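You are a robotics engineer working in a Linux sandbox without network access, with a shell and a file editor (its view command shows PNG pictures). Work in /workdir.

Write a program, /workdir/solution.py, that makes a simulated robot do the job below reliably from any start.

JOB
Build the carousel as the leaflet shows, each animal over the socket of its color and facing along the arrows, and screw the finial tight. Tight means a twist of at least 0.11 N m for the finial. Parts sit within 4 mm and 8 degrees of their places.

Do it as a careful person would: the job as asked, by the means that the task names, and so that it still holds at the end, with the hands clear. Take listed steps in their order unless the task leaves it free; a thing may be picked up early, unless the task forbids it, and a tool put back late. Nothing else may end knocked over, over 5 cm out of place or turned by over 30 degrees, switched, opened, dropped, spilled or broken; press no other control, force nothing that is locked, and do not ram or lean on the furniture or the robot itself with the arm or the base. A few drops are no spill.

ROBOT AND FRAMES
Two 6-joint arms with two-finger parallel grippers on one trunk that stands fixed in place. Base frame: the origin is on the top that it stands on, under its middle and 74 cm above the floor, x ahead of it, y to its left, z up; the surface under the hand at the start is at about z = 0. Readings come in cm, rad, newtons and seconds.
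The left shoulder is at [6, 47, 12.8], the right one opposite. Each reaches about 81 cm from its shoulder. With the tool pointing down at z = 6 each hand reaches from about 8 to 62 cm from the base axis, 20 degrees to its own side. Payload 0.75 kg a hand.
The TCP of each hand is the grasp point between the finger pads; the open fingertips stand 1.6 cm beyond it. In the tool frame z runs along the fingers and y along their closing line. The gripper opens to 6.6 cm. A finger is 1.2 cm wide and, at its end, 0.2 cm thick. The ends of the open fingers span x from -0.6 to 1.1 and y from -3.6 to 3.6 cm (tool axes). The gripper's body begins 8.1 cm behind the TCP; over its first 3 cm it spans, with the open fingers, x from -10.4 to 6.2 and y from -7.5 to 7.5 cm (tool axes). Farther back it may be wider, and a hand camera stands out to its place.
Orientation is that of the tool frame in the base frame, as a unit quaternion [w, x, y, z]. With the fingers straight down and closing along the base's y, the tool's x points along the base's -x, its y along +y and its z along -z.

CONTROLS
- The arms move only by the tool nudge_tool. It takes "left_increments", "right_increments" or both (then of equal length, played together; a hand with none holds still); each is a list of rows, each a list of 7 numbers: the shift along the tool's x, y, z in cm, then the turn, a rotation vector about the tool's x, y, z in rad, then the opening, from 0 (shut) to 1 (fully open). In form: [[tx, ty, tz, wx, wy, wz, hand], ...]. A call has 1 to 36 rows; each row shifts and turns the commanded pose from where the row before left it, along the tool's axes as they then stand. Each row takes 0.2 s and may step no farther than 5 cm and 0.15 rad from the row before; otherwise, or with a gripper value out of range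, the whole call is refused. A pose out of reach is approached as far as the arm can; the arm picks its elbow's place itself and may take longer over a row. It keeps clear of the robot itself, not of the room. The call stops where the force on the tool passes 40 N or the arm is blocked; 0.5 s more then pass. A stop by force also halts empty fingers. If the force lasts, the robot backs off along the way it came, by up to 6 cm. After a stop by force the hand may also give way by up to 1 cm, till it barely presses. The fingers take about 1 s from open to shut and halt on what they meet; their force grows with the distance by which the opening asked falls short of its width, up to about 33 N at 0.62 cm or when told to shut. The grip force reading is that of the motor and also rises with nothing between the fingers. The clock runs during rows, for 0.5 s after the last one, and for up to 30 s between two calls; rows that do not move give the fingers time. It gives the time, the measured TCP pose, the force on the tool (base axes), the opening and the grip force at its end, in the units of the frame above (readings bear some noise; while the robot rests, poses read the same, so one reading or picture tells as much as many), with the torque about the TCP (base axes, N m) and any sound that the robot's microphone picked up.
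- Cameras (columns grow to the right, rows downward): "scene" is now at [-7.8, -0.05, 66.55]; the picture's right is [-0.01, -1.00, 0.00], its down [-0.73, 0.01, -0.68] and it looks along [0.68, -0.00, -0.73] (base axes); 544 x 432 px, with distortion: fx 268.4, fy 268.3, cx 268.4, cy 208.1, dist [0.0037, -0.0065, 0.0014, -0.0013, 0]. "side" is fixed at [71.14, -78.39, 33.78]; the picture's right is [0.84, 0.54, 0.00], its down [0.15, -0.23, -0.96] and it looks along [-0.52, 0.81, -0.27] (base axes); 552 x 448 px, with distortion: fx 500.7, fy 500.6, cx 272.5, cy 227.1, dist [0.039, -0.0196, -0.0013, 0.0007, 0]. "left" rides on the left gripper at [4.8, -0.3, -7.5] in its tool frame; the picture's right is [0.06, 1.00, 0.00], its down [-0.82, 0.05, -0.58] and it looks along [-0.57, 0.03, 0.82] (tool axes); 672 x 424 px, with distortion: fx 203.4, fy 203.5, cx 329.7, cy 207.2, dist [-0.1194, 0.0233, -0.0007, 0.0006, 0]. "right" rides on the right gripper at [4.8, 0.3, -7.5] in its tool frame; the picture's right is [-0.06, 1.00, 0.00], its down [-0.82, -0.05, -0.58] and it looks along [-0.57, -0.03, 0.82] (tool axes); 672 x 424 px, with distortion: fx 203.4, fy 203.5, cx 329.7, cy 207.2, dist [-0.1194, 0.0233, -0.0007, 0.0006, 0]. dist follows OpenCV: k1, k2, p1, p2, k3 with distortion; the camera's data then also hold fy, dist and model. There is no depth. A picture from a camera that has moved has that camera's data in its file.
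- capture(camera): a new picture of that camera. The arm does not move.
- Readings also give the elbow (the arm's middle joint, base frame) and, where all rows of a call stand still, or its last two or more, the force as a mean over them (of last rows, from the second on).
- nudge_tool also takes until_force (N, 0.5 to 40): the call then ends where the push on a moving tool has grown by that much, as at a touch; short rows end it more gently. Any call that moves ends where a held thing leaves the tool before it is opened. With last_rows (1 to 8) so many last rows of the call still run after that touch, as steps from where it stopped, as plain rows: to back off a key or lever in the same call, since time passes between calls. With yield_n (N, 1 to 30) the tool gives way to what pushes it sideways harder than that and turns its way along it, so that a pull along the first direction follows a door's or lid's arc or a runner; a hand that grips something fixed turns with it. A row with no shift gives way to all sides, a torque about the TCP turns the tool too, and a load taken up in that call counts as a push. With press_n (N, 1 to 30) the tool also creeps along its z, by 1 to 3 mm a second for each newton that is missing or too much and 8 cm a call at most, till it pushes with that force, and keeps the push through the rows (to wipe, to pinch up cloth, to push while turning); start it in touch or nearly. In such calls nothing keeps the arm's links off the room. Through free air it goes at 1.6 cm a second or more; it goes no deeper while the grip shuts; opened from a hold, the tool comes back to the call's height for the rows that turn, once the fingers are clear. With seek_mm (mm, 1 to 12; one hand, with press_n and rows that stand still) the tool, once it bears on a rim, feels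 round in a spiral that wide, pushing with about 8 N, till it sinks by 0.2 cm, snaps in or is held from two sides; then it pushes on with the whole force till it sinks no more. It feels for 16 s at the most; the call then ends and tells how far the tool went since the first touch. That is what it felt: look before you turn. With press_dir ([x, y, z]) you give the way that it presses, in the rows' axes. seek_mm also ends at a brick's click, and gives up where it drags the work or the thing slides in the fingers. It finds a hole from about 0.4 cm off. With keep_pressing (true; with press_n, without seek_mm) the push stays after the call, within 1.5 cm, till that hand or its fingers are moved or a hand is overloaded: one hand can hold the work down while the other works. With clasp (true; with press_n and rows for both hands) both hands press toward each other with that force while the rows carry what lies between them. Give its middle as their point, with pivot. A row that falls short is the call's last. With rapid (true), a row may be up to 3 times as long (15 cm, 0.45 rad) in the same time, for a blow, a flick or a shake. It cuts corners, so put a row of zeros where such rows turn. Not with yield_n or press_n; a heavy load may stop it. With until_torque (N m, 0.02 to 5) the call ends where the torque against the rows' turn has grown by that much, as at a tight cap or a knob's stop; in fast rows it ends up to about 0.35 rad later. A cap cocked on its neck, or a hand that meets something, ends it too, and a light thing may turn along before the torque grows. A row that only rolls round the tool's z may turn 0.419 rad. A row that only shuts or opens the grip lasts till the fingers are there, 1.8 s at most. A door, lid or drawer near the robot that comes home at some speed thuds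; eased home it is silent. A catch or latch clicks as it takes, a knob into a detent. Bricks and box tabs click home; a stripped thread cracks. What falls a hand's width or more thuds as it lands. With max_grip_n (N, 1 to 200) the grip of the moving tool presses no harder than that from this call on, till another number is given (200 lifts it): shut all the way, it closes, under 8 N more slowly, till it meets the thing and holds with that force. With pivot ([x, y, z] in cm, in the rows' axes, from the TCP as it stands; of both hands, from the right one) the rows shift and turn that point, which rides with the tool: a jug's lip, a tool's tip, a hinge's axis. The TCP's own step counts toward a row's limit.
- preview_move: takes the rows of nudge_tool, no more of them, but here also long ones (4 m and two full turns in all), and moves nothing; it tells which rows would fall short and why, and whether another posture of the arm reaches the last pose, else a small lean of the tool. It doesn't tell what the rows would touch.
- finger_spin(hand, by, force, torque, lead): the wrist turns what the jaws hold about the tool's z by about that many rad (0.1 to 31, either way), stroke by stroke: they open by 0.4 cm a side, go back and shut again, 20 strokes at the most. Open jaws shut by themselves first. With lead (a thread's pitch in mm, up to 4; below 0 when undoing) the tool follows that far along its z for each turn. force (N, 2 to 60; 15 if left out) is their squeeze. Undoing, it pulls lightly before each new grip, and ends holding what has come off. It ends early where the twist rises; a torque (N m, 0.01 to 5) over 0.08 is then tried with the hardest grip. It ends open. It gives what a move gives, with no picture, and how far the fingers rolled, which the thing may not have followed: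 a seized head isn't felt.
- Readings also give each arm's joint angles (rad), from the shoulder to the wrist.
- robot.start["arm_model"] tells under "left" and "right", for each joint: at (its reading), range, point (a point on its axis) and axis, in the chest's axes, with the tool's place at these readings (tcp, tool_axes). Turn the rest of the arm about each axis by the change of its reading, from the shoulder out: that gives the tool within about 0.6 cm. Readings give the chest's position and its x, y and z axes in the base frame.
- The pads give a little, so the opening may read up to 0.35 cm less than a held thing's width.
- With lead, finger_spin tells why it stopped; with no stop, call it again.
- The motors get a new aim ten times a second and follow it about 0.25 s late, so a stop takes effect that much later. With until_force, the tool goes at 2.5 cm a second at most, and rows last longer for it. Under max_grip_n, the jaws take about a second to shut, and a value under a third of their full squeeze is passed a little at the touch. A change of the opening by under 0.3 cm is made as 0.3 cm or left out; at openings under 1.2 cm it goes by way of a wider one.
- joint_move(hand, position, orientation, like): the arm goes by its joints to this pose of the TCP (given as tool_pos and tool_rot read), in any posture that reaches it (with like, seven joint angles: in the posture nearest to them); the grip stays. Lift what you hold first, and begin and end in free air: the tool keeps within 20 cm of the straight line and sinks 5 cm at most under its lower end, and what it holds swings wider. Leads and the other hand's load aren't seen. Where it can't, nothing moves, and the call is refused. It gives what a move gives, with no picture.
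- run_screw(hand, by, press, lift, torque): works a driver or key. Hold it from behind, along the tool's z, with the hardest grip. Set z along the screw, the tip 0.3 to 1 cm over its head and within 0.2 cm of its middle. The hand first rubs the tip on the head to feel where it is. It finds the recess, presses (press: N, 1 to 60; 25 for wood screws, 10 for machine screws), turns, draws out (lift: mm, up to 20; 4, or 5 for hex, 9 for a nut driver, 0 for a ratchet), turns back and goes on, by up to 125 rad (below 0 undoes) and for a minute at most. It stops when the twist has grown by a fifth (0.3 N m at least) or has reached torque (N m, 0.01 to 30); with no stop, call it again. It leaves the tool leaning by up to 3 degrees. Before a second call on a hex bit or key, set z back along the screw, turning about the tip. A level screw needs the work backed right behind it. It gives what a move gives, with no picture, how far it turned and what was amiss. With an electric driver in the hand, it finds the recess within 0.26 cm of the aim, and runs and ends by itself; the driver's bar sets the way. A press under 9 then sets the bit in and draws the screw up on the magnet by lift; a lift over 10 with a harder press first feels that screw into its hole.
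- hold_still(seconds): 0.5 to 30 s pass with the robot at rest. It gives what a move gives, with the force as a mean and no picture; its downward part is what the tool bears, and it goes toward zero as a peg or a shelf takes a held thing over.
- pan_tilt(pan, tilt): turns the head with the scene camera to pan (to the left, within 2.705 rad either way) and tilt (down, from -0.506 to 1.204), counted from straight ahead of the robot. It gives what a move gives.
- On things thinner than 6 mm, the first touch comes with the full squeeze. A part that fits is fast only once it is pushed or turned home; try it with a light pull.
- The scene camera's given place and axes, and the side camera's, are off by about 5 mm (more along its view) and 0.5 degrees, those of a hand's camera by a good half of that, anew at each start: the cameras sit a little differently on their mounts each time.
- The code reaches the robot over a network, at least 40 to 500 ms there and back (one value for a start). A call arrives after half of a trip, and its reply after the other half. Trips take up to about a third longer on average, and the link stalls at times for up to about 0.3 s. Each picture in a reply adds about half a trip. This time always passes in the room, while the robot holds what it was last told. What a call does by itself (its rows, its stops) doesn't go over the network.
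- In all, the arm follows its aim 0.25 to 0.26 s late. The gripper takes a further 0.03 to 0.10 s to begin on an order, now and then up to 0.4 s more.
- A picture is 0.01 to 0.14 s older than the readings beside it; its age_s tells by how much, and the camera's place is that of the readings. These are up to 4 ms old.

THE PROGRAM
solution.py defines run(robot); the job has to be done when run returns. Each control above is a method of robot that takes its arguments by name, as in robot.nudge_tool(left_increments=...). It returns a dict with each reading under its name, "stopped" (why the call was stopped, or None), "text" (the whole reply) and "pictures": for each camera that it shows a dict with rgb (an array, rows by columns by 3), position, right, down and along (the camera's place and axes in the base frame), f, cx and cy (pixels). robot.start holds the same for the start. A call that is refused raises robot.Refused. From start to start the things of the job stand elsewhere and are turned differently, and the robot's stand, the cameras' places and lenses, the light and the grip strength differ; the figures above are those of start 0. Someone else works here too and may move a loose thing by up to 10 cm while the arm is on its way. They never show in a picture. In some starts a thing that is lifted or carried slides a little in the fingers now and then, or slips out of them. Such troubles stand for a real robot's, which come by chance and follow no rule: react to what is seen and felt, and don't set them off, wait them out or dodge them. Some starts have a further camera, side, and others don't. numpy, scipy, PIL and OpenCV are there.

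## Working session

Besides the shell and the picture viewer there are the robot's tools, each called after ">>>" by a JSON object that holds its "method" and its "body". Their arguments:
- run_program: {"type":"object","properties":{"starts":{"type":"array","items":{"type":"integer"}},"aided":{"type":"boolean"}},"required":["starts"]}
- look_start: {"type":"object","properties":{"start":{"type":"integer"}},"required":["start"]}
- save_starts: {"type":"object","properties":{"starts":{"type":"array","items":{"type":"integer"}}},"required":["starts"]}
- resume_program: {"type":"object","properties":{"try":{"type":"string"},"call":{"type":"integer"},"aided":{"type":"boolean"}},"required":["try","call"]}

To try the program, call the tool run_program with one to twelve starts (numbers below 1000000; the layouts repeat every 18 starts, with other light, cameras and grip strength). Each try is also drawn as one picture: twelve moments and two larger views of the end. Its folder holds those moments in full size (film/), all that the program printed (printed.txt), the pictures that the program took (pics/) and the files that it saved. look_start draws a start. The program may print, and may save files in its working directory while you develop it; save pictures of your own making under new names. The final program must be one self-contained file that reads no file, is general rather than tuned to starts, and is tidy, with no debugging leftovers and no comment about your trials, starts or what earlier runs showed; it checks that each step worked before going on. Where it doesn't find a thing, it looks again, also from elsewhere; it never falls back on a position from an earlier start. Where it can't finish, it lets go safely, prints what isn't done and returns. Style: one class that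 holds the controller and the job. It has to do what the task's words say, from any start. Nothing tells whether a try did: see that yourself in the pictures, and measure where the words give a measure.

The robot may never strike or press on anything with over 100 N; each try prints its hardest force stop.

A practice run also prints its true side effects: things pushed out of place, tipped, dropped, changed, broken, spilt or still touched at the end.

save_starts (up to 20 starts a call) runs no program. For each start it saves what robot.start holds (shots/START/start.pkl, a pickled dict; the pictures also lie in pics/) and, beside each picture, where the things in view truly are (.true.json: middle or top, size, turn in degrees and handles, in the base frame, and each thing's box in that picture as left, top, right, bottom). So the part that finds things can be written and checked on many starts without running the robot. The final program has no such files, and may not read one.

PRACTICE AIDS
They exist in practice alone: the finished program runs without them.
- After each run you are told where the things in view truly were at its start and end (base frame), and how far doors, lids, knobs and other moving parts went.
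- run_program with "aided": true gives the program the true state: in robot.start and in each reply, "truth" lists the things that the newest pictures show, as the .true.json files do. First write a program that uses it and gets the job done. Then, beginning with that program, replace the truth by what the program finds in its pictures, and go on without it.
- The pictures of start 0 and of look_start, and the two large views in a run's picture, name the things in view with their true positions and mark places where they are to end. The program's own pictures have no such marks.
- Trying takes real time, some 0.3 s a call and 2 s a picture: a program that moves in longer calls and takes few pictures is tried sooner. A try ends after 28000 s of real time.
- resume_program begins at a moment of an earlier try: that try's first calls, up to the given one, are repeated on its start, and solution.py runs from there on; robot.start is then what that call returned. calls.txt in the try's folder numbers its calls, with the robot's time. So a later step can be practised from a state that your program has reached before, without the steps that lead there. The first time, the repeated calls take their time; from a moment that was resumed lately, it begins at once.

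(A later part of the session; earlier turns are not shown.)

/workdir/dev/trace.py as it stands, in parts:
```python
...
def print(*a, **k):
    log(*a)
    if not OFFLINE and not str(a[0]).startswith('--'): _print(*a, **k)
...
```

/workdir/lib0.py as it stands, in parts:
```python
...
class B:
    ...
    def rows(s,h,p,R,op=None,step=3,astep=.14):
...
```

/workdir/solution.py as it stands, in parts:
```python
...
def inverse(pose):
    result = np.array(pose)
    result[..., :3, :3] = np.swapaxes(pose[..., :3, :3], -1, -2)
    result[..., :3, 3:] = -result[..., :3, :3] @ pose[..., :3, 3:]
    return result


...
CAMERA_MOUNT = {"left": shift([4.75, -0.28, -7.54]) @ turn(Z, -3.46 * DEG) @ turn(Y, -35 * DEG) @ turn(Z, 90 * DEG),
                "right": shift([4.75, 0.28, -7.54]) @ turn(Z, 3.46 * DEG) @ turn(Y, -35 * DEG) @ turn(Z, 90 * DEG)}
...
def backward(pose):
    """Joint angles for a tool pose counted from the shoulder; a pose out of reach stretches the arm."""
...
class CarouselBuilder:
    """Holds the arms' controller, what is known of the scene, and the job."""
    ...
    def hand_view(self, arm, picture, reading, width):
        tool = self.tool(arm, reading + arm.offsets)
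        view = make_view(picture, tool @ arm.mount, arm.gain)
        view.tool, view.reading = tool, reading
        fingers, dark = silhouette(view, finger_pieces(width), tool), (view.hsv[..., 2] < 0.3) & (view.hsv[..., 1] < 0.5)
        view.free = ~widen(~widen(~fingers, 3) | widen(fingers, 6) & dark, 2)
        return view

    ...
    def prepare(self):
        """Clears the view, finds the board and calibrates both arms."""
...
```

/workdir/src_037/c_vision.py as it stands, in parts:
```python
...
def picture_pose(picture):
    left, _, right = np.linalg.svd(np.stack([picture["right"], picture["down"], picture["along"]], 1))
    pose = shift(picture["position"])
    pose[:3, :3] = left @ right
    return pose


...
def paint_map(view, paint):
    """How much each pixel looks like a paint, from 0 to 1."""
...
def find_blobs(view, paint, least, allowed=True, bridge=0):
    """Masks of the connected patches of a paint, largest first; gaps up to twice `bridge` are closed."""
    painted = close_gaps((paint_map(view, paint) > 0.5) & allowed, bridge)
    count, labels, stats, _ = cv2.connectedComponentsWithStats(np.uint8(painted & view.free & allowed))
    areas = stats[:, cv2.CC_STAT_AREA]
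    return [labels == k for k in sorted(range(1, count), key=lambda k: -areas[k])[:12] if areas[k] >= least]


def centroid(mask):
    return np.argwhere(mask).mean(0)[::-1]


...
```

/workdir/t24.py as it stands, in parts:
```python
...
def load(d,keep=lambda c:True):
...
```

View /workdir/v/a.png

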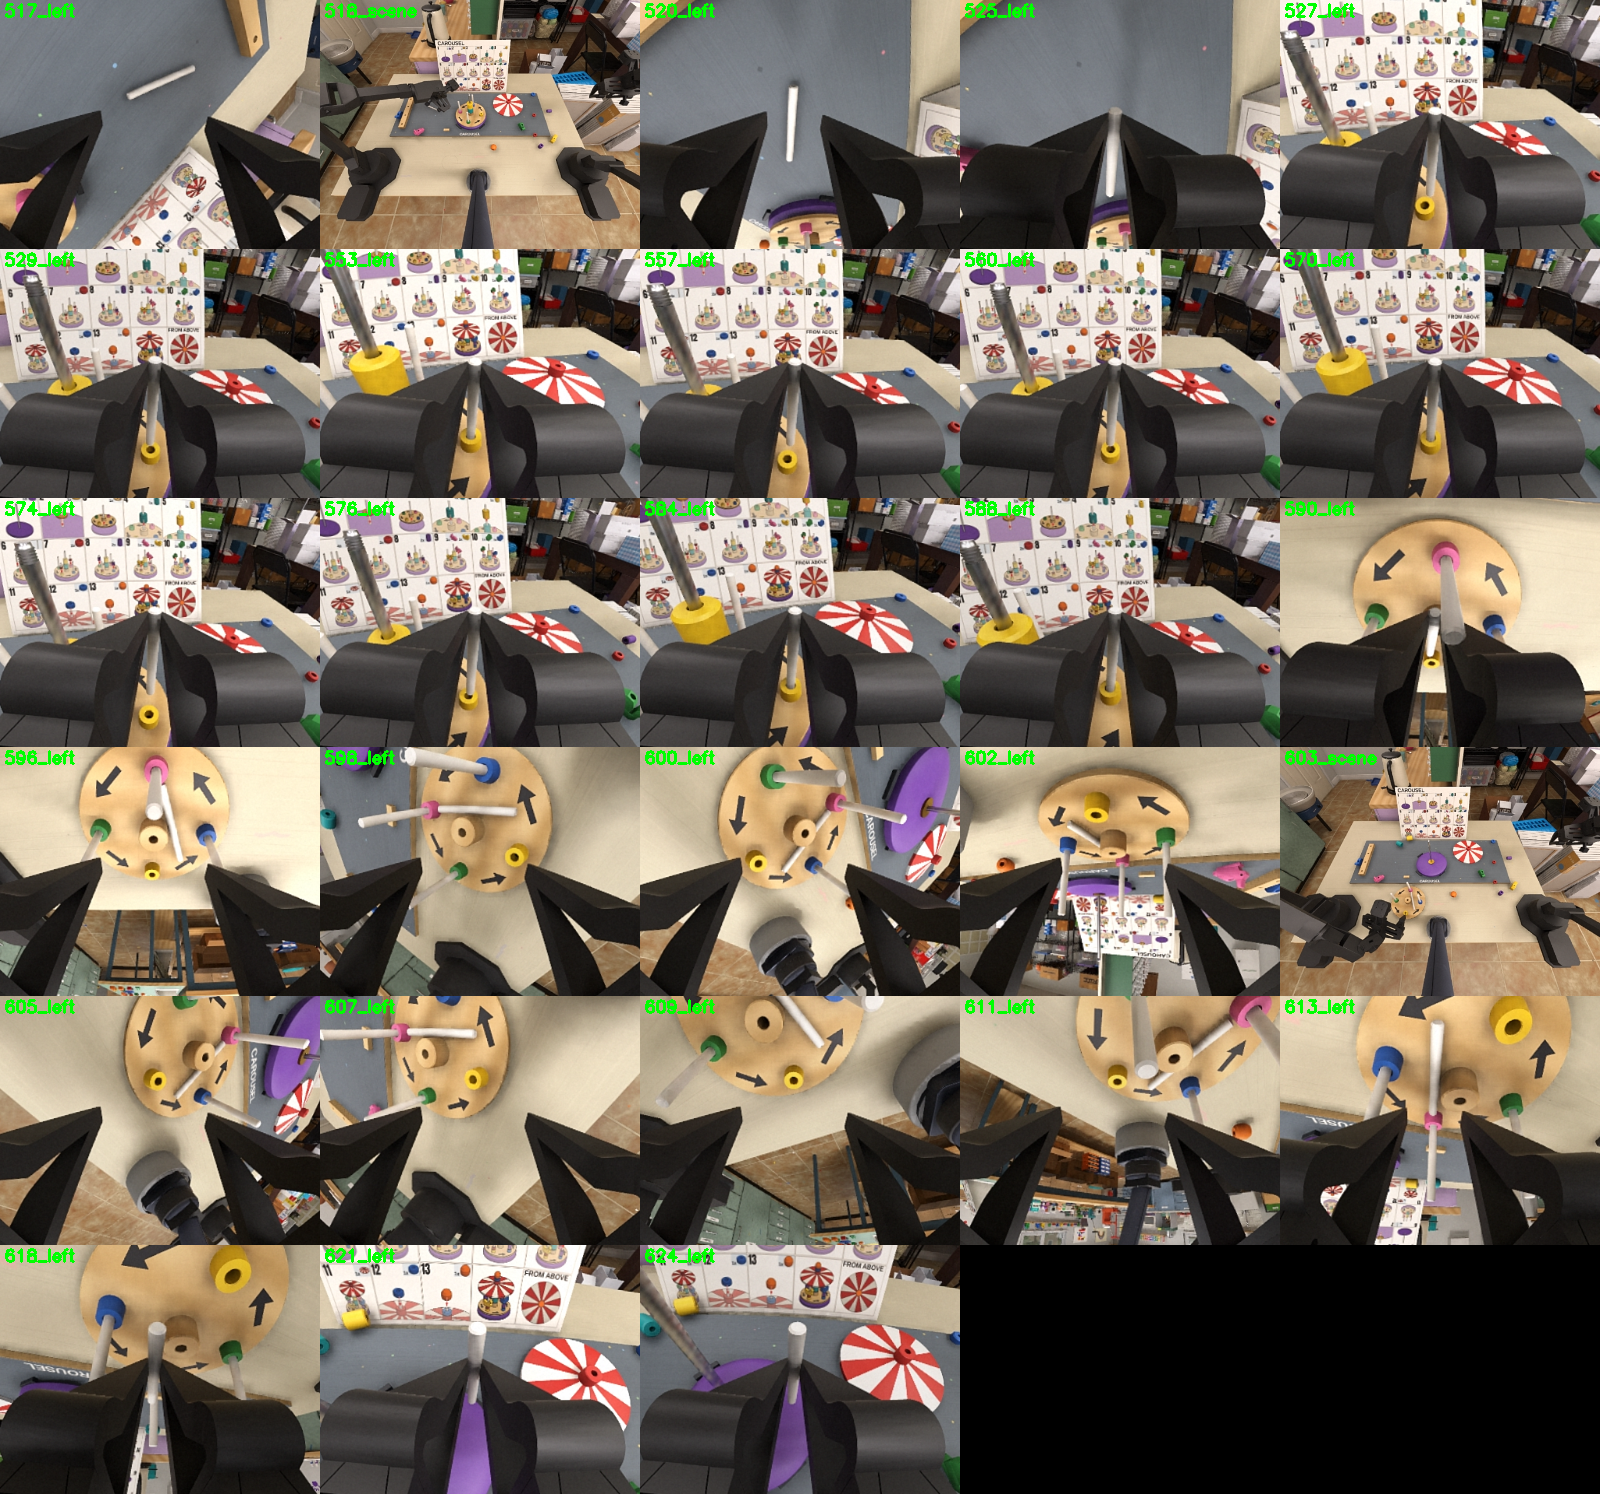

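View /workdir/v/b.png

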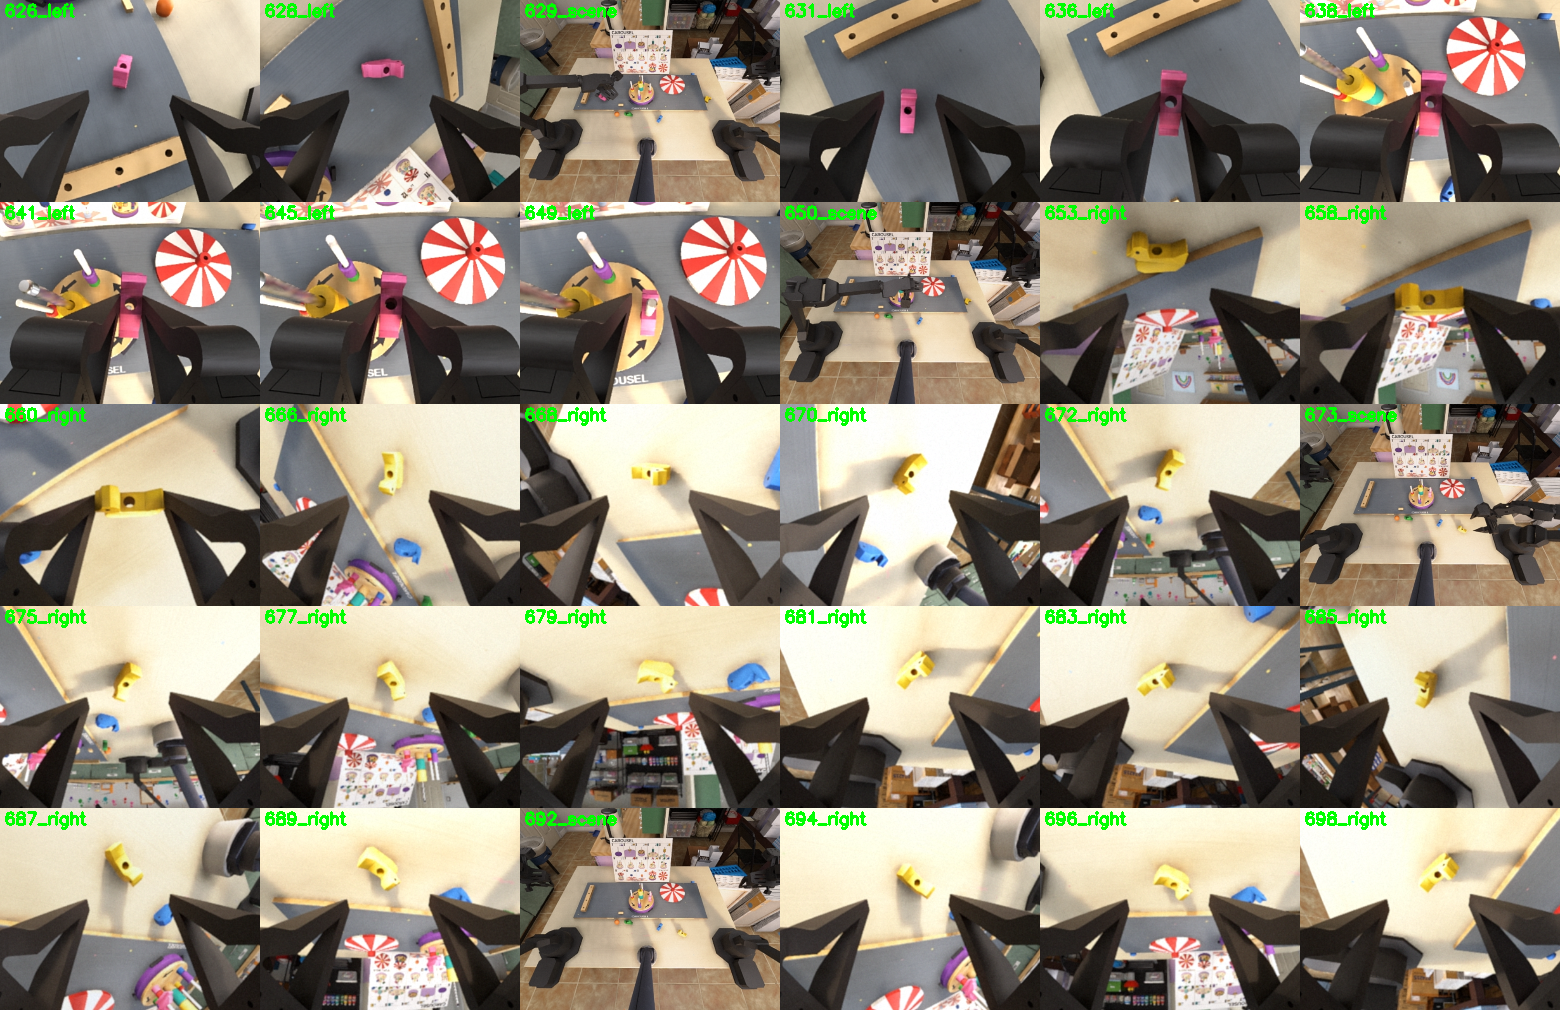

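View /workdir/v/c.png

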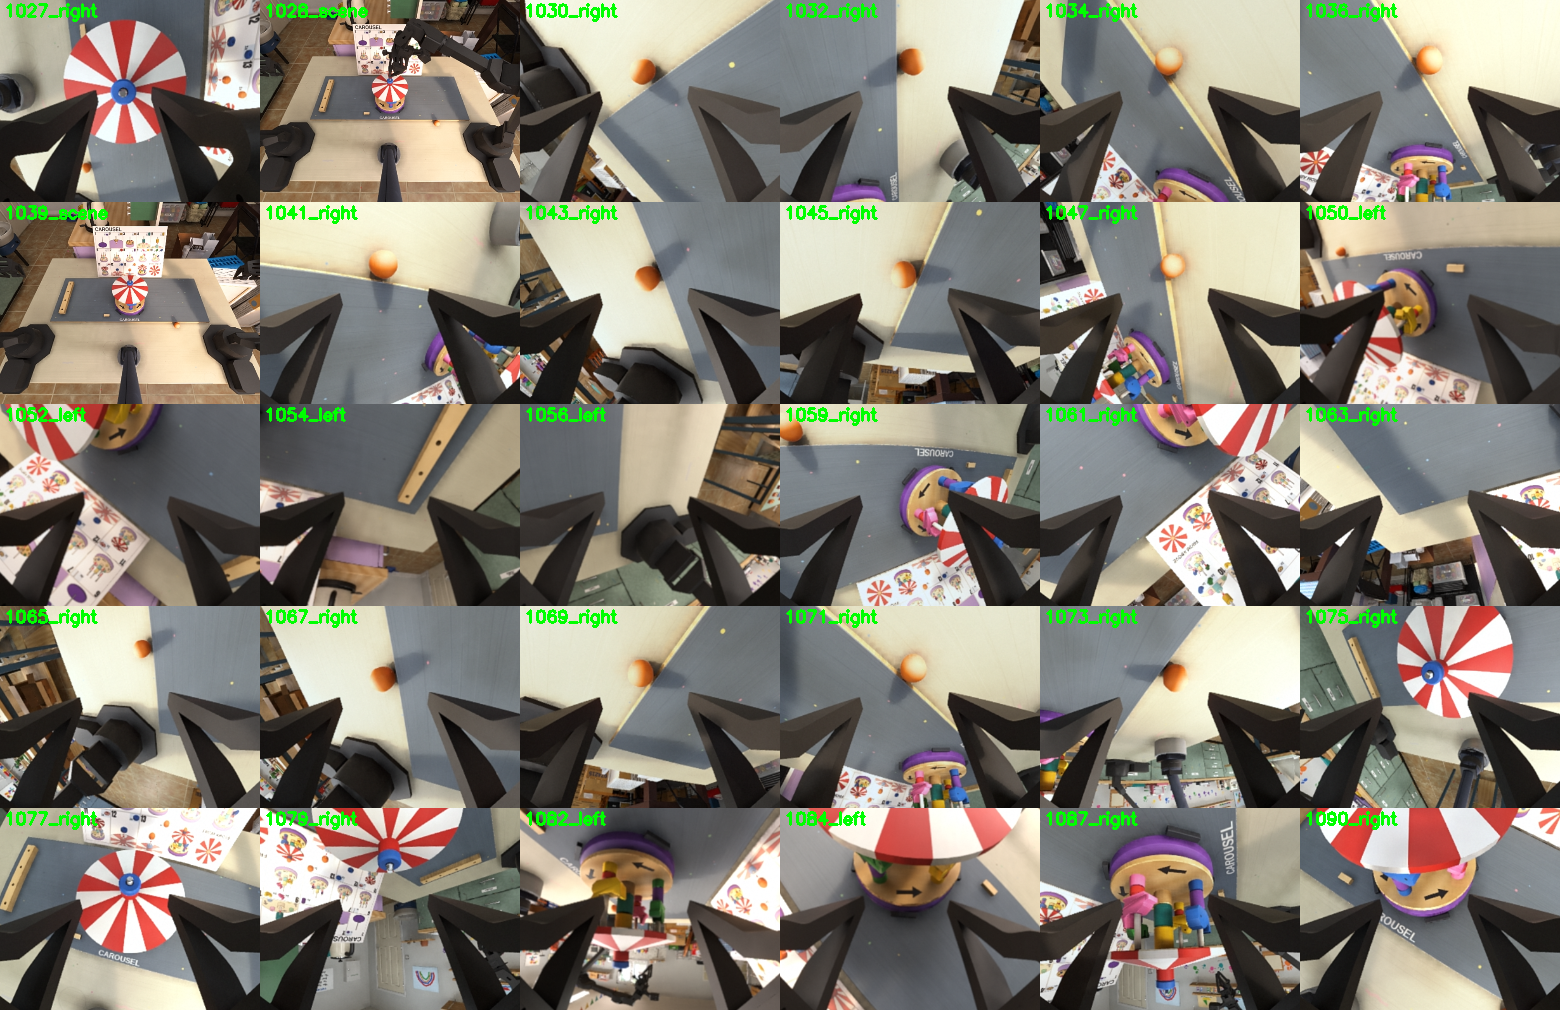

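```bash
cd /workdir && sed -n 1,20p src/c_vision.py; sed -n 56,135p src/c_vision.py; sed -n 358,422p src/c_vision.py
```

```text
# -------------------------------------------------------------------- vision

# hue, half its range, least saturation, least brightness
PAINTS = {"purple": (270, 26, 0.28, 0.10), "blue": (219, 16, 0.42, 0.14), "teal": (173, 27, 0.22, 0.10),
          "green": (125, 32, 0.28, 0.10), "yellow": (48, 15, 0.52, 0.20), "orange": (23, 11, 0.58, 0.22),
          "red": (0, 13, 0.48, 0.15), "pink": (332, 19, 0.30, 0.22), "wood": (35, 13, 0.32, 0.25)}
BOARD_COLOR = np.array([0.38, 0.405, 0.435])


def ramp(value):
    return np.clip(0.5 + value, 0, 1)


def picture_pose(picture):
    left, _, right = np.linalg.svd(np.stack([picture["right"], picture["down"], picture["along"]], 1))
    pose = shift(picture["position"])
    pose[:3, :3] = left @ right
    return pose


    rays, eye = sight(view, spots) @ view.pose[:3, :3].T, view.pose[:3, 3]
    return eye + rays * (height - eye[2]) / np.minimum(rays[:, 2:], -1e-3)


def paint_map(view, paint):
    """How much each pixel looks like a paint, from 0 to 1."""
    if paint not in view.paints:
        hue, saturation, value = np.moveaxis(view.hsv, 2, 0)
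        if paint == "steel":
            match = np.ones(value.shape)
        elif paint == "board":
            match = ramp((view.rgb[..., 2] - view.rgb[..., 0]) / (value + 0.05) / 0.08) * ramp((0.42 - saturation) / 0.1)
        elif paint == "grey":
            match = ramp((0.4 - saturation) / 0.12)
        elif paint == "white":
            match = ramp((value - 0.15) / 0.1) * ramp((0.28 - saturation) / 0.1)
        elif paint == "streak":  # white, narrow and brighter than its surroundings, but no stripe of the canopy
            scale = view.focal[0] / max(10, view.pose[2, 3])
            excess = cv2.morphologyEx(np.maximum(view.rgb.min(2), 0.4), cv2.MORPH_TOPHAT, disc(1.2 * scale))
            match = ramp((excess - 0.1) / 0.06) * paint_map(view, "white") * ~close_gaps(paint_map(view, "red") > 0.5, 4 * scale)
        elif paint == "brass":
            glint = ramp((value - 0.55) / 0.1) * ramp((saturation - 0.15) / 0.08) * ramp((11 - np.abs(hue - 57)) / 4)
            match = np.max([paint_map(view, "yellow"), glint, view.picture["rgb"].min(2) > 245], 0)
        elif paint == "striped":
            blend = ramp((22 - np.abs((hue + 180) % 360 - 180)) / 6) * ramp((saturation - 0.1) / 0.08)
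            match = np.maximum(paint_map(view, "red"), ramp((value - 0.5) / 0.15) * np.maximum(blend, ramp((0.16 - saturation) / 0.08)))
        else:
            middle, span, vivid, bright = PAINTS[paint]
            match = (ramp((span - np.abs((hue - middle + 180) % 360 - 180)) / 6)
                     * ramp((saturation - vivid) / 0.12) * ramp((value - bright) / 0.08))
        view.paints[paint] = match.astype(np.float32)
    return view.paints[paint]


def read_mask(mask, spots, border=4):
    """A mask's values at pixels; false near and beyond the picture's border."""
    spots = np.rint(spots)
    inside = np.all((spots >= border) & (spots < np.array(mask.shape[::-1]) - border), -1)
    inside[inside] = mask[spots[inside][:, 1].astype(int), spots[inside][:, 0].astype(int)] > 0
    return inside


def disc(radius):
    return cv2.getStructuringElement(cv2.MORPH_ELLIPSE, (2 * int(radius) + 1,) * 2)


def widen(mask, reach):
    return cv2.dilate(np.uint8(mask), disc(reach)) > 0


def close_gaps(mask, reach):
    return ~widen(~widen(mask, reach), reach)


def outline(view, corners, spacing):
    """Points along the outline of a convex piece, and the outline's direction at each, in the camera's axes."""
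    ahead = corners[corners[:, 2] > 0.3]
    if len(ahead) < 3:
        return np.zeros((0, 3)), np.zeros((0, 3))
    starts = ahead[cv2.convexHull(np.float32(ahead[:, :2] / ahead[:, 2:]), returnPoints=False)[:, 0]]
    ends = np.roll(starts, -1, 0)
    spans = np.minimum(length(pixels(view, ends) - pixels(view, starts)), 900) + 1e-6
    bounds = np.r_[0, np.cumsum(spans)]
    count = int(np.clip(bounds[-1] / spacing, 10, 300))
    marks = (np.arange(count) + 0.5) / count * bounds[-1]
    edge = np.searchsorted(bounds, marks) - 1
    share = (marks - bounds[edge]) / spans[edge]
    share = share * starts[edge, 2] / (share * starts[edge, 2] + (1 - share) * ends[edge, 2])
    along = (ends - starts)[edge]
    return starts[edge] + share[:, None] * along, unit(along)


def fill(mask, spots):
    if len(spots):
        cv2.fillPoly(mask, [np.int32(np.clip(spots, -4000, 4000) * 8)], 1, shift=3)


def silhouette(view, pieces, pose):
    """The pixels that convex pieces at a pose cover."""
    mask = np.zeros(view.free.shape, np.uint8)
        inner, outer = cv2.remap(white, np.float32(project(view, spots)), None, cv2.INTER_LINEAR).T
        scores += np.tanh(np.maximum(inner - outer, 0) / 0.2)
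    return poses[scores.argmax()]


def hole_agrees(view, poses):
    """Which poses of the finial have its hole where a dark spot shows on it, or turned away if none does."""
    rays, value = poses[:, :3, 3] - view.pose[:3, 3], view.hsv[..., 2]
    facing, scale = np.sum(unit(rays) * poses[:, :3, 2], 1), view.focal[0] / length(rays).mean()
    around = cv2.morphologyEx(value, cv2.MORPH_CLOSE, disc(0.6 * scale))
    dark = (value < 0.6 * around) & ~widen(~(silhouette(view, FINIAL.pieces, poses[0]) & view.free), 2)
    spots = project(view, poses[:, :3, 3])
    if dark.sum() < 0.06 * scale ** 2:
        return (facing < 0.45) | ~read_mask(view.free, spots)
    return (facing > 0.1) & (length(spots - centroid(dark)) < 0.5 * scale) | (dark.sum() < 0.15 * scale ** 2) & (facing < 0.45)


def locate(views, shape, spot):
    """A part's pose near a spot, in whatever attitude, and how well it explains the views (0 to 1)."""
    size = np.prod(np.ptp(shape.corners, axis=0)) ** (1 / 3) if shape.radius < 5 else 1.4 * shape.radius
    found = [(view, nearest_blob(view, "brass" if shape is WASHER else shape.patch, spot, size)) for view in views]
    views, blobs = [view for view, blob in found if blob is not None], [blob for _, blob in found if blob is not None]
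    if len(views) < 2:
        return None, 0.0
    normals, offsets = (np.concatenate(part) for part in zip(*map(tangent_planes, views, blobs)))
    if len(normals) < 16:
        return None, 0.0
    turned = attitudes(shape)
    goals = offsets - np.array([(corners @ normals.T).max(0) for corners in carry(turned, shape.corners - shape.middle)])
    weights = np.ones(goals.shape)
    for _ in range(4):
        weighted = weights[..., None] * normals
        middles = np.linalg.solve(np.swapaxes(weighted, 1, 2) @ normals + 1e-3 * np.eye(3),
                                  (np.sum(weighted * goals[..., None], 1) + 1e-3 * spot)[..., None])[..., 0]
        weights = 1 / (1 + ((middles @ normals.T - goals) / 0.15) ** 2)
    poses, misfit, best = shift(middles) @ turned @ shift(-shape.middle), -np.log(weights).mean(1), (None, 0.0)
    if shape is FINIAL:
        misfit[0] = 0
        misfit[~np.all([hole_agrees(view, poses) for view in views], 0)] = np.inf
    for _ in range(4 if shape.rounded else 10):
        k = misfit.argmin()
        if np.isinf(misfit[k]):
            break
        favored = shape is FINIAL and k == 0  # its outline says little, and it mostly stands upright
        pose = turn_to_sockets(views, poses[k]) if shape is PLATFORM else poses[k]
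        pose, share = fit_pose(views, shape, pose, [0.5] * 3 + [1e-4 if favored else 0.3] * 3)
        fit = coverage(views[0], shape, pose)[1] if shape.radius > 5 else agreement(views, blobs, shape, pose)
        best = max(best, (pose, (fit + share) / 2 + 0.04 * favored), key=lambda option: option[1])
        likeness = np.einsum("nij,ij->nj", turned[:, :3, :3], turned[k, :3, :3])
        misfit[(likeness[:, 2] if shape.rounded else likeness.min(1)) > np.cos(25 * DEG)] = np.inf
    return best


def settle(views, shape, pose):
    """Takes a part that nearly stands or lies flat to do so, where the views bear that out."""
    middle, ways = spot_of(pose, shape.middle), pose[:3, :3].T
    ups = [ways[2], -ways[2], *([unit(UP - ways[2] * ways[2, 2])] if shape.rounded else [ways[1], -ways[1]])]
    up = max(ups, key=lambda way: way[2])
    if up[2] < np.cos(9 * DEG):
        return pose
    level = shift(middle) @ twist(np.r_[0, 0, 0, np.cross(up, UP)]) @ shift(-middle) @ pose
    level, share = fit_pose(views, shape, level, [0.3, 0.3, 0.3, 1e-4, 1e-4, 0.2], (3, 2, 2))
    return level if share > 0.85 * fit_pose(views, shape, pose, [1e-4] * 6, (2,))[1] else pose
```

```bash
cd /workdir && cat > off.py <<'E'
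# a calibrated builder from the pictures of a run that has no log
import glob,os,json,pickle,cv2,numpy as np
import solution as S
num=lambda f:int(os.path.basename(f).split('_')[0])
def picture(run,n):
    f=glob.glob('runs/%s/pics/%03d_*.png'%(run,n))[0]; j=json.load(open(f[:-3]+'json')); j['rgb']=cv2.imread(f)[...,::-1].copy(); j['cam']=os.path.basename(f)[:-4].split('_')[1]; return j
def builder(run):
    start=pickle.load(open(sorted(glob.glob('shots/*/start.pkl'))[0],'rb'))
    files=[f for f in sorted(glob.glob('runs/%s/pics/*.png'%run),key=num) if num(f)>0]
    class R:
        class Refused(Exception): pass
        def pan_tilt(s,**k): pass
        def capture(s,camera):
            f=next(f for f in files if camera in os.path.basename(f)); files.remove(f); return {'pictures':{camera:picture(run,num(f))}}
    r=R(); r.start=start; b=S.CarouselBuilder(r); c='runs/%s/cal.pkl'%run
    b.glide=b.travel=lambda *a,**k:None
    if os.path.exists(c):
        b.to_world,b.head_gain,A=pickle.load(open(c,'rb'))
        for a,x in zip(b.arms,A): a.offsets,a.base,a.mount,a.gain=x
    else:
        b.prepare(); pickle.dump((b.to_world,b.head_gain,[(a.offsets,a.base,a.mount,a.gain) for a in b.arms]),open(c,'wb'))
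    b.things=[]; return b
def view(b,run,n,width=6.6):
    p=picture(run,n); arm=b.arms[p['cam']=='right']
    reading=S.backward(S.inverse(arm.shoulder)@S.picture_pose(p)@S.inverse(S.CAMERA_MOUNT[arm.name]))
    return b.hand_view(arm,p,reading,width)
if __name__=='__main__':
    import sys
    for run in sys.argv[1:]: b=builder(run); print(run,[np.round(a.offsets,3) for a in b.arms],[np.round(a.gain,2) for a in b.arms])
E
(python3 off.py 038_start113 038_start250001 & python3 off.py 038_start117; wait); cat > t97.py <<'E'
from off import *
T=[]
for run,shape,spot,ns in(('038_start113',S.DUCK,(12.5,-19.7,1.9),(666,668,670,677,679,681,689)),('038_start117',S.FINIAL,None,(1030,1034,1036,1041,1045,1047,1069))):
    b=builder(run); rows=[[],[],[],[]]
    for n in ns:
        v=view(b,run,n); m=S.paint_map(v,shape.patch)
        bl=min(S.find_blobs(v,shape.patch,40),key=lambda x:np.linalg.norm(S.centroid(x)-(336,125))); x,y=S.centroid(bl).astype(int); sl=np.s_[max(0,y-45):max(0,y-45)+90,x-45:x+45]
        R=lambda a:cv2.resize(np.uint8(np.clip(a,0,1)*255),(220,220),interpolation=0)
        rows[0].append(R(v.picture['rgb'][sl][...,::-1]/255.)); rows[1].append(cv2.cvtColor(R(m[sl]),8))
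        rows[2].append(cv2.applyColorMap(R(v.hsv[sl][...,1]),cv2.COLORMAP_TURBO)); rows[3].append(cv2.applyColorMap(R(v.hsv[sl][...,0]/80),cv2.COLORMAP_TURBO))
        if n in(679,689,1034,1047):
            print(n,[tuple(map(int,v.picture['rgb'][y,x+d])) for d in range(-36,37,6)]); print('  ',[(int(h),round(float(s),2)) for h,s,_ in v.hsv[y,x-36:x+37:6]])
    T+=[np.hstack(r) for r in rows[:3]]
cv2.imwrite('v/a.png',np.vstack(T))
E
python3 t97.py; sed -n 140,243p src/c_vision.py
```

```text
038_start117 [array([ 0.008, -0.003, -0.   , -0.03 ,  0.014,  0.03 ]), array([-0.009, -0.009,  0.006,  0.016, -0.015,  0.036])] [array([0.98, 1.02, 1.06]), array([0.87, 0.9 , 0.94])]
038_start113 [array([-0.001, -0.013,  0.006, -0.019,  0.011, -0.042]), array([-0.012, -0.001,  0.003,  0.011,  0.01 ,  0.087])] [array([0.8 , 0.83, 0.84]), array([0.78, 0.82, 0.84])]
038_start250001 [array([-0.014, -0.002,  0.002,  0.067,  0.023,  0.016]), array([-0.022, -0.008,  0.003,  0.085, -0.008, -0.021])] [array([0.88, 0.91, 0.93]), array([0.92, 0.97, 1.01])]
679 [(242, 228, 188), (242, 226, 189), (240, 223, 185), (248, 245, 155), (229, 191, 44), (228, 188, 43), (251, 221, 74), (251, 235, 112), (189, 134, 17), (251, 232, 103), (248, 252, 195), (251, 255, 184), (245, 243, 171)]
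   [(44, 0.2), (42, 0.2), (42, 0.21), (57, 0.36), (48, 0.78), (48, 0.8), (49, 0.7), (53, 0.55), (42, 0.88), (52, 0.57), (64, 0.22), (63, 0.27), (58, 0.28)]
689 [(254, 234, 197), (233, 213, 177), (197, 178, 154), (182, 167, 145), (237, 220, 136), (255, 255, 142), (230, 190, 55), (219, 181, 77), (222, 202, 171), (250, 232, 191), (254, 237, 199), (255, 245, 207), (254, 244, 207)]
   [(39, 0.21), (40, 0.22), (37, 0.18), (41, 0.15), (51, 0.4), (59, 0.43), (47, 0.73), (44, 0.62), (36, 0.21), (41, 0.22), (41, 0.2), (46, 0.18), (45, 0.17)]
1034 [(119, 125, 129), (118, 123, 128), (115, 119, 124), (85, 86, 94), (173, 88, 32), (200, 103, 34), (219, 125, 48), (228, 138, 57), (224, 128, 48), (190, 101, 36), (186, 167, 134), (201, 183, 150), (212, 200, 167)]
   [(210, 0.14), (213, 0.13), (215, 0.13), (228, 0.14), (23, 0.78), (25, 0.82), (26, 0.77), (28, 0.74), (27, 0.77), (25, 0.78), (37, 0.24), (38, 0.22), (44, 0.18)]
1047 [(125, 130, 133), (126, 131, 135), (107, 110, 116), (96, 101, 109), (93, 91, 101), (211, 113, 41), (244, 188, 119), (246, 222, 171), (244, 225, 174), (242, 208, 154), (242, 169, 94), (204, 174, 135), (226, 202, 163)]
   [(209, 0.12), (212, 0.13), (216, 0.14), (218, 0.18), (243, 0.13), (25, 0.78), (31, 0.49), (39, 0.29), (41, 0.27), (35, 0.34), (29, 0.59), (32, 0.31), (36, 0.25)]


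def find_edges(view, spots, normals, paint, reach, shade):
    """How far along each normal an edge lies, in pixels, and whether there is one.

    At the edge the paint ends (shade 0) or falls into shade (1), or the shade ends (-1).
    """
    steps = np.arange(-reach - 3, reach + 3.1, 0.5)
    grid = np.float32(spots[:, None] + steps[:, None] * normals[:, None])
    colors = cv2.remap(view.rgb, grid, None, cv2.INTER_CUBIC)
    middle = np.arange(6, len(steps) - 6)
    change = colors[:, middle - 1] - colors[:, middle + 1]
    slope = np.maximum(change.sum(2) * 0.6 * shade, 0) if shade else length(change)
    score = slope / (slope + 0.1) * np.exp(-0.5 * (steps[middle] / (reach + 1)) ** 2)
    match = cv2.remap(paint_map(view, paint), grid, None, cv2.INTER_LINEAR)
    match = (match + np.roll(match, 1, 1) + np.roll(match, -1, 1)) / 3
    if shade >= 0:
        score *= match[:, middle - 3]
    if shade <= 0 and paint not in ("white", "steel"):
        score *= 1 - match[:, middle + 4]
    best = middle[score.argmax(1)]
    across = colors[np.arange(len(best))[:, None], best[:, None] + np.arange(-4, 5)]
    step = across[:, 0] - across[:, -1]
    contrast = np.sum(step ** 2, 1) + 1e-6
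    cover = np.clip(np.sum((across - across[:, -1:]) * step[:, None], 2) / contrast[:, None], -0.2, 1.2)
    offsets = steps[best] - 2.25 + 0.5 * cover.sum(1)
    return offsets, (score.max(1) > 0.12) & (np.abs(offsets - steps[best]) < 1.1) & (contrast > 0.005)


def leeway(eye, points, ring):
    """How far inside the other end of a bore the lines from an eye through points pass."""
    hits = eye + (points - eye) * (ring[:, 2:].mean() - eye[2]) / (points[:, 2:] - eye[2] + 1e-9)
    return BORE - length(hits[:, :2])


def contours(view, shape, seen):
    """A shape's visible outlines and bore rims: points in the camera's axes, their pixels, normals, paint and kind."""
    curves = []
    for paint, pieces in shape.coats.items():
        outlines, covered = [outline(view, carry(seen, corners), 3) for corners in pieces], None
        if len(pieces) > 1:
            covered = np.zeros(view.free.shape, np.uint8)
            for points, _ in outlines:
                fill(covered, pixels(view, points))
        curves.append((*(np.concatenate(part) for part in zip(*outlines)), paint, covered, 0))
    eye = inverse(seen)[:3, 3]
    for bore in shape.rims:
        if bore.facing * unit(eye - bore.points.mean(0))[2] > 0.4:
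            along = bore.facing * unit(np.roll(bore.points, -1, 0) - np.roll(bore.points, 1, 0)) @ seen[:3, :3].T
            edges = [(bore.points, np.ones(len(along), bool), 1)]
            if bore.beyond is not None:
                near, far = leeway(eye, bore.points, bore.beyond), leeway(eye, bore.beyond, bore.points)
                edges = [(bore.points, near < -0.13, 1), (bore.points, near > 0, 0),
                         (bore.beyond, far > 0.1, -1), (bore.beyond, (far > 0) & (far <= 0.1), 0)]
            curves += [(carry(seen, points[chosen]), along[chosen], bore.paint, None, shade) for points, chosen, shade in edges]
    for points, along, paint, covered, shade in curves:
        spots = pixels(view, points)
        tangents = unit(pixels(view, points + 1e-3 * along) - spots)
        normals = np.stack([tangents[:, 1], -tangents[:, 0]], 1)
        usable = read_mask(view.free, spots) & (length(points) < 2.4 * points[:, 2])
        if covered is not None:
            usable &= ~read_mask(covered, spots + 1.8 * normals)
        if usable.any():
            yield points[usable], spots[usable], normals[usable], paint, shade


def match_contour(view, shape, seen, reach):
    """Pairs points on a shape's contour with edges in the picture; `seen` is its pose in the camera's axes."""
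    found, tried = [(np.zeros((0, 3)), np.zeros((0, 2)), np.zeros(0))], 0
    for points, spots, normals, paint, shade in contours(view, shape, seen):
        offsets, good = find_edges(view, spots, normals, paint, reach, shade)
        found.append((carry(inverse(seen), points[good]), normals[good], (np.sum(spots * normals, 1) + offsets)[good]))
        tried += len(points)
    return *(np.concatenate(f) for f in zip(*found)), tried


def align(pairs, place, spread, reaches, start=None):
    """Fits parameters so that contours lie on the pictures' edges.

    `pairs` lists (view, shape); `place(parameters)` gives each shape's pose in its camera's axes;
    `spread` tells how far from zero each parameter is expected. Returns the parameters and the
    share of the visible contour that lies on an edge.
    """
    spread = np.asarray(spread, float)
    values = np.zeros(len(spread)) if start is None else np.array(start, float)
    share = 0.0
    for reach in reaches:
        matches = [match_contour(view, shape, seen, reach) for (view, shape), seen in zip(pairs, place(values))]

        def misses(trial):
            return np.concatenate([np.sum(pixels(view, carry(seen, points)) * normals, 1) - edges
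                                   for (view, _), seen, (points, normals, edges, _) in zip(pairs, place(trial), matches)])

        miss = misses(values)
        slopes = np.stack([(misses(values + 1e-4 * step) - miss) / 1e-4 for step in np.eye(len(values))], 1)
        for _ in range(3):
            weights = 1 / (1 + (4 * miss / reach) ** 2) / max(1, reach / 2)
            change = np.linalg.solve(slopes.T @ (slopes * weights[:, None]) + np.diag(spread ** -2),
                                     -slopes.T @ (miss * weights) - values / spread ** 2)
            values, miss = values + change, miss + slopes @ change
        share = np.sum(np.exp(-miss ** 2)) / max(12, sum(match[3] for match in matches))
    return values, share
```

View /workdir/v/a.png

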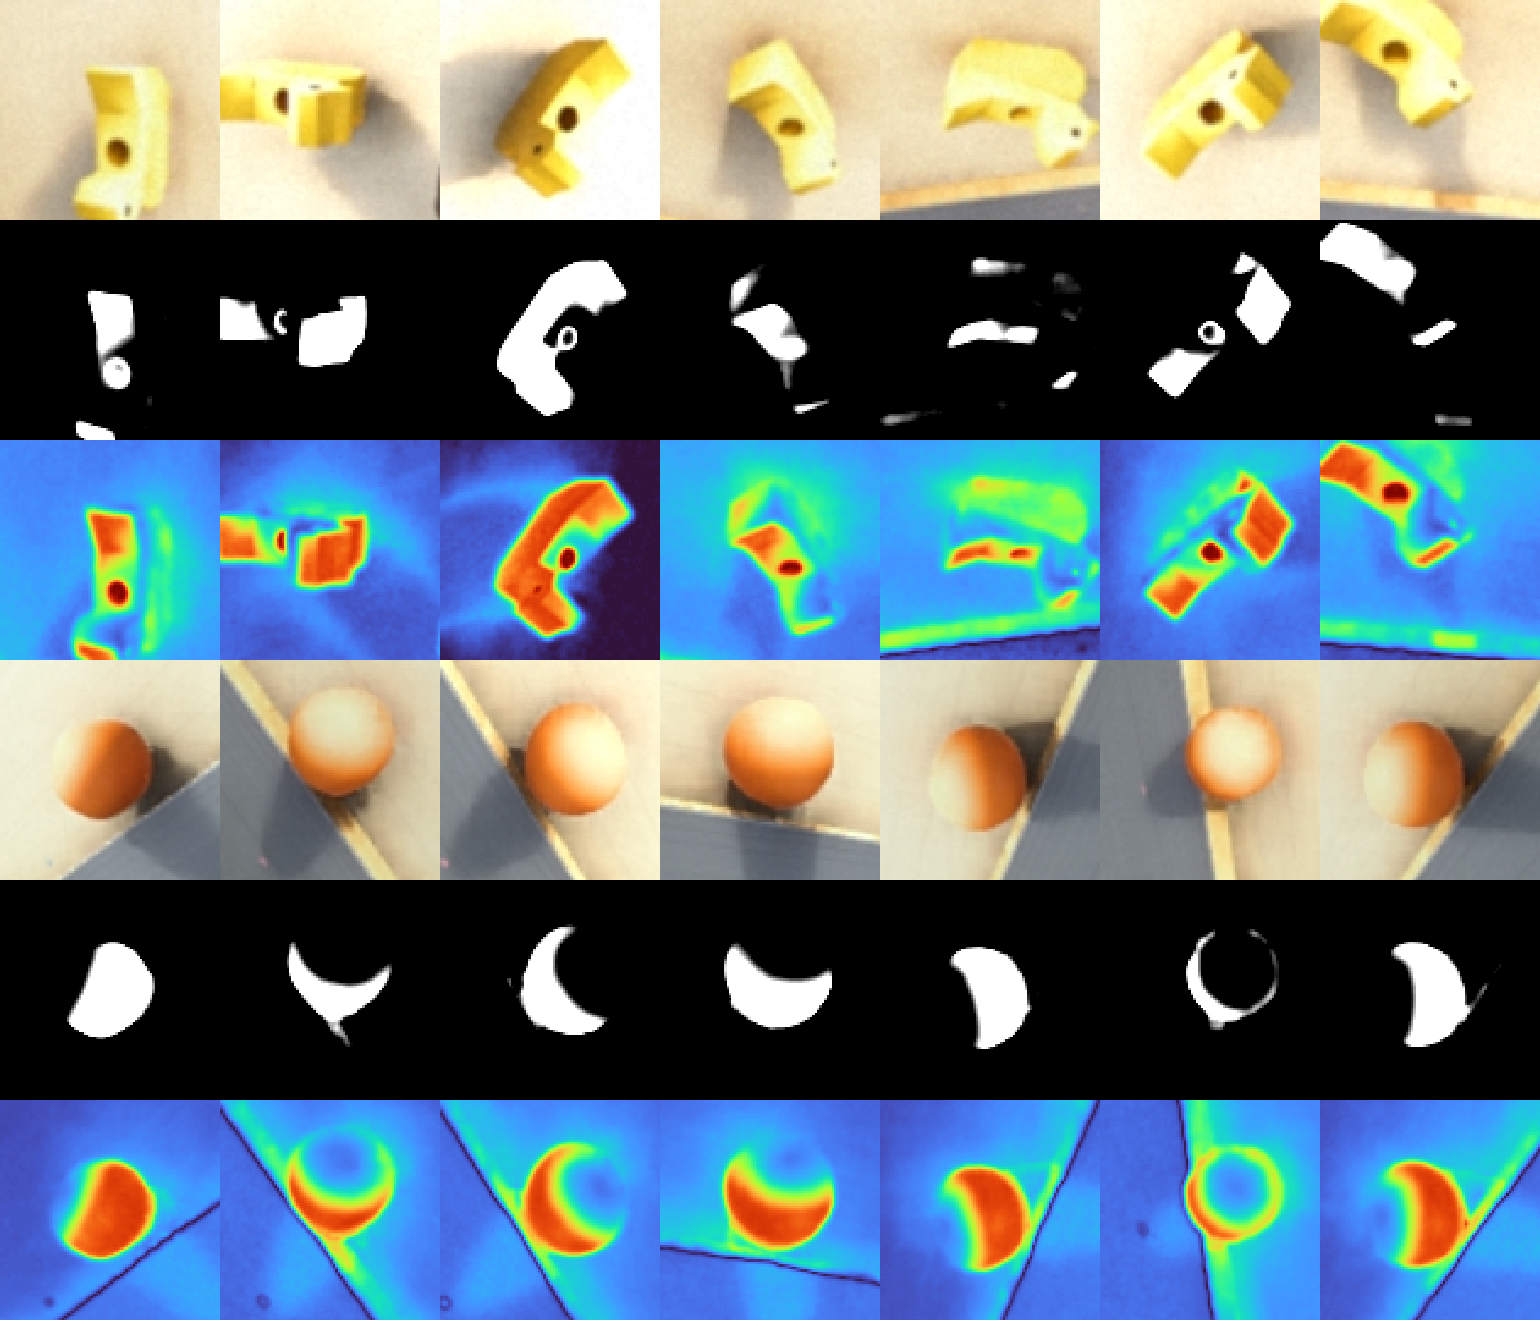

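```bash
cd /workdir && sed -n 268,334p src/c_vision.py; sed -n 346,360p src/c_vision.py
```

```text
def find_blobs(view, paint, least, allowed=True, bridge=0):
    """Masks of the connected patches of a paint, largest first; gaps up to twice `bridge` are closed."""
    painted = close_gaps((paint_map(view, paint) > 0.5) & allowed, bridge)
    count, labels, stats, _ = cv2.connectedComponentsWithStats(np.uint8(painted & view.free & allowed))
    areas = stats[:, cv2.CC_STAT_AREA]
    return [labels == k for k in sorted(range(1, count), key=lambda k: -areas[k])[:12] if areas[k] >= least]


def centroid(mask):
    return np.argwhere(mask).mean(0)[::-1]


def nearest_blob(view, paint, spot, size):
    """The patch of a paint that best passes for a thing of a size near a spot, or None."""
    scale = view.focal[0] / length(spot - view.pose[:3, 3])
    middle = project(view, [spot])[0]
    blobs = [(length(centroid(blob) - middle) / scale + 0.5 * abs(np.log(blob.sum() / (size * scale) ** 2)), k, blob)
             for k, blob in enumerate(find_blobs(view, paint, 0.12 * (size * scale) ** 2, bridge=size * scale / 25))]
    return min(blobs)[2] if blobs and min(blobs)[0] < 3.5 + size / 4 else None


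def tangent_planes(view, blob):
    """Planes through the camera that touch a patch all round, as normals and offsets."""
    rim = np.argwhere(widen(blob, 1) & ~blob)[:, ::-1]
    rays = unit(sight(view, rim) @ view.pose[:3, :3].T)
    middle = unit(rays.mean(0))
    across = unit(np.cross(middle, view.pose[:3, 1]))
    ways = carry(turn(Z, np.arange(24) * 15 * DEG), [(1, 0, 0)])[:, 0, :2] @ np.array([across, np.cross(middle, across)])
    reaches = rays @ ways.T / (rays @ middle)[:, None]
    normals = unit(ways - (reaches.max(0) - 0.5 / view.focal[0])[:, None] * middle)
    normals = normals[read_mask(view.free, rim[reaches.argmax(0)])]
    return normals, normals @ view.pose[:3, 3]


def attitudes(shape):
    """Orientations that cover all the ways in which a part may stand, lie or lean."""
    if shape.radius > 5:
        return np.eye(4)[None]
    rings = [(lean, max(1, round(np.sin(lean * DEG) * 28))) for lean in range(0, 91 if shape.two_ended else 181, 15)]
    axes = np.concatenate([turn(Z, np.arange(count) * 2 * np.pi / count) @ turn(Y, lean * DEG) for lean, count in rings])
    spins = turn(Z, np.arange(1 if shape.rounded else 24) * 15 * DEG)
    return (axes[:, None] @ spins).reshape(-1, 4, 4)


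def filled(blob):
    patch = np.zeros(blob.shape, np.uint8)
    return cv2.drawContours(patch, cv2.findContours(np.uint8(blob), cv2.RETR_EXTERNAL, cv2.CHAIN_APPROX_SIMPLE)[0], -1, 1, -1) > 0


def agreement(views, blobs, shape, pose):
    """How well a shape's silhouettes match the patches, from 0 to 1."""
    shares = []
    for view, blob in zip(views, blobs):
        drawn, patch = silhouette(view, shape.pieces, pose) & view.free, filled(blob)
        shares.append(np.sum(drawn & patch) / np.sum(drawn | patch))
    return np.mean(shares)


def coverage(view, shape, pose):
    """The share of a shape's silhouette that is in plain view, and the share of that which bears its paints."""
    drawn = silhouette(view, shape.pieces, pose)
    visible = drawn & view.free
    painted = np.max([paint_map(view, paint)[visible] for paint in shape.coats], 0)
    return visible.sum() / max(1, drawn.sum()), painted.sum() / max(1, visible.sum())

def slide_to_ends(view, pose, pads):
    """Slides a held pole along its length and turns it between the pads until both its ends lie where the white ends."""
    slides, angles = np.array(list(product(np.linspace(-1.8, 1.8, 73), np.linspace(-0.4, 0.4, 81)))).T
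    poses = pads @ turn(Y, angles) @ inverse(pads) @ pose @ shift(np.outer(slides, UP))
    white = cv2.GaussianBlur((2 * view.rgb.min(2) - view.rgb.max(2)) * paint_map(view, "white"), (0, 0), 0.8)
    scores = -0.25 * (np.abs(slides) > 0.01) - 0.15 * np.abs(slides) - 1.5 * np.abs(angles)
    for side in (-1, 1):
        rays = spot_of(poses, POLE.middle + side * (POLE.height / 2 - 0.08) * UP) - view.pose[:3, 3]
        axes = side * poses[:, :3, 2]
        slant = np.sum(axes * unit(rays), 1, keepdims=True)
        reaches = POLE.radius * np.abs(slant) + np.outer(length(rays), (-0.01, 0.01))
        spots = view.pose[:3, 3] + rays[:, None] + reaches[..., None] * unit(axes - slant * unit(rays))[:, None]
        inner, outer = cv2.remap(white, np.float32(project(view, spots)), None, cv2.INTER_LINEAR).T
        scores += np.tanh(np.maximum(inner - outer, 0) / 0.2)
    return poses[scores.argmax()]
```

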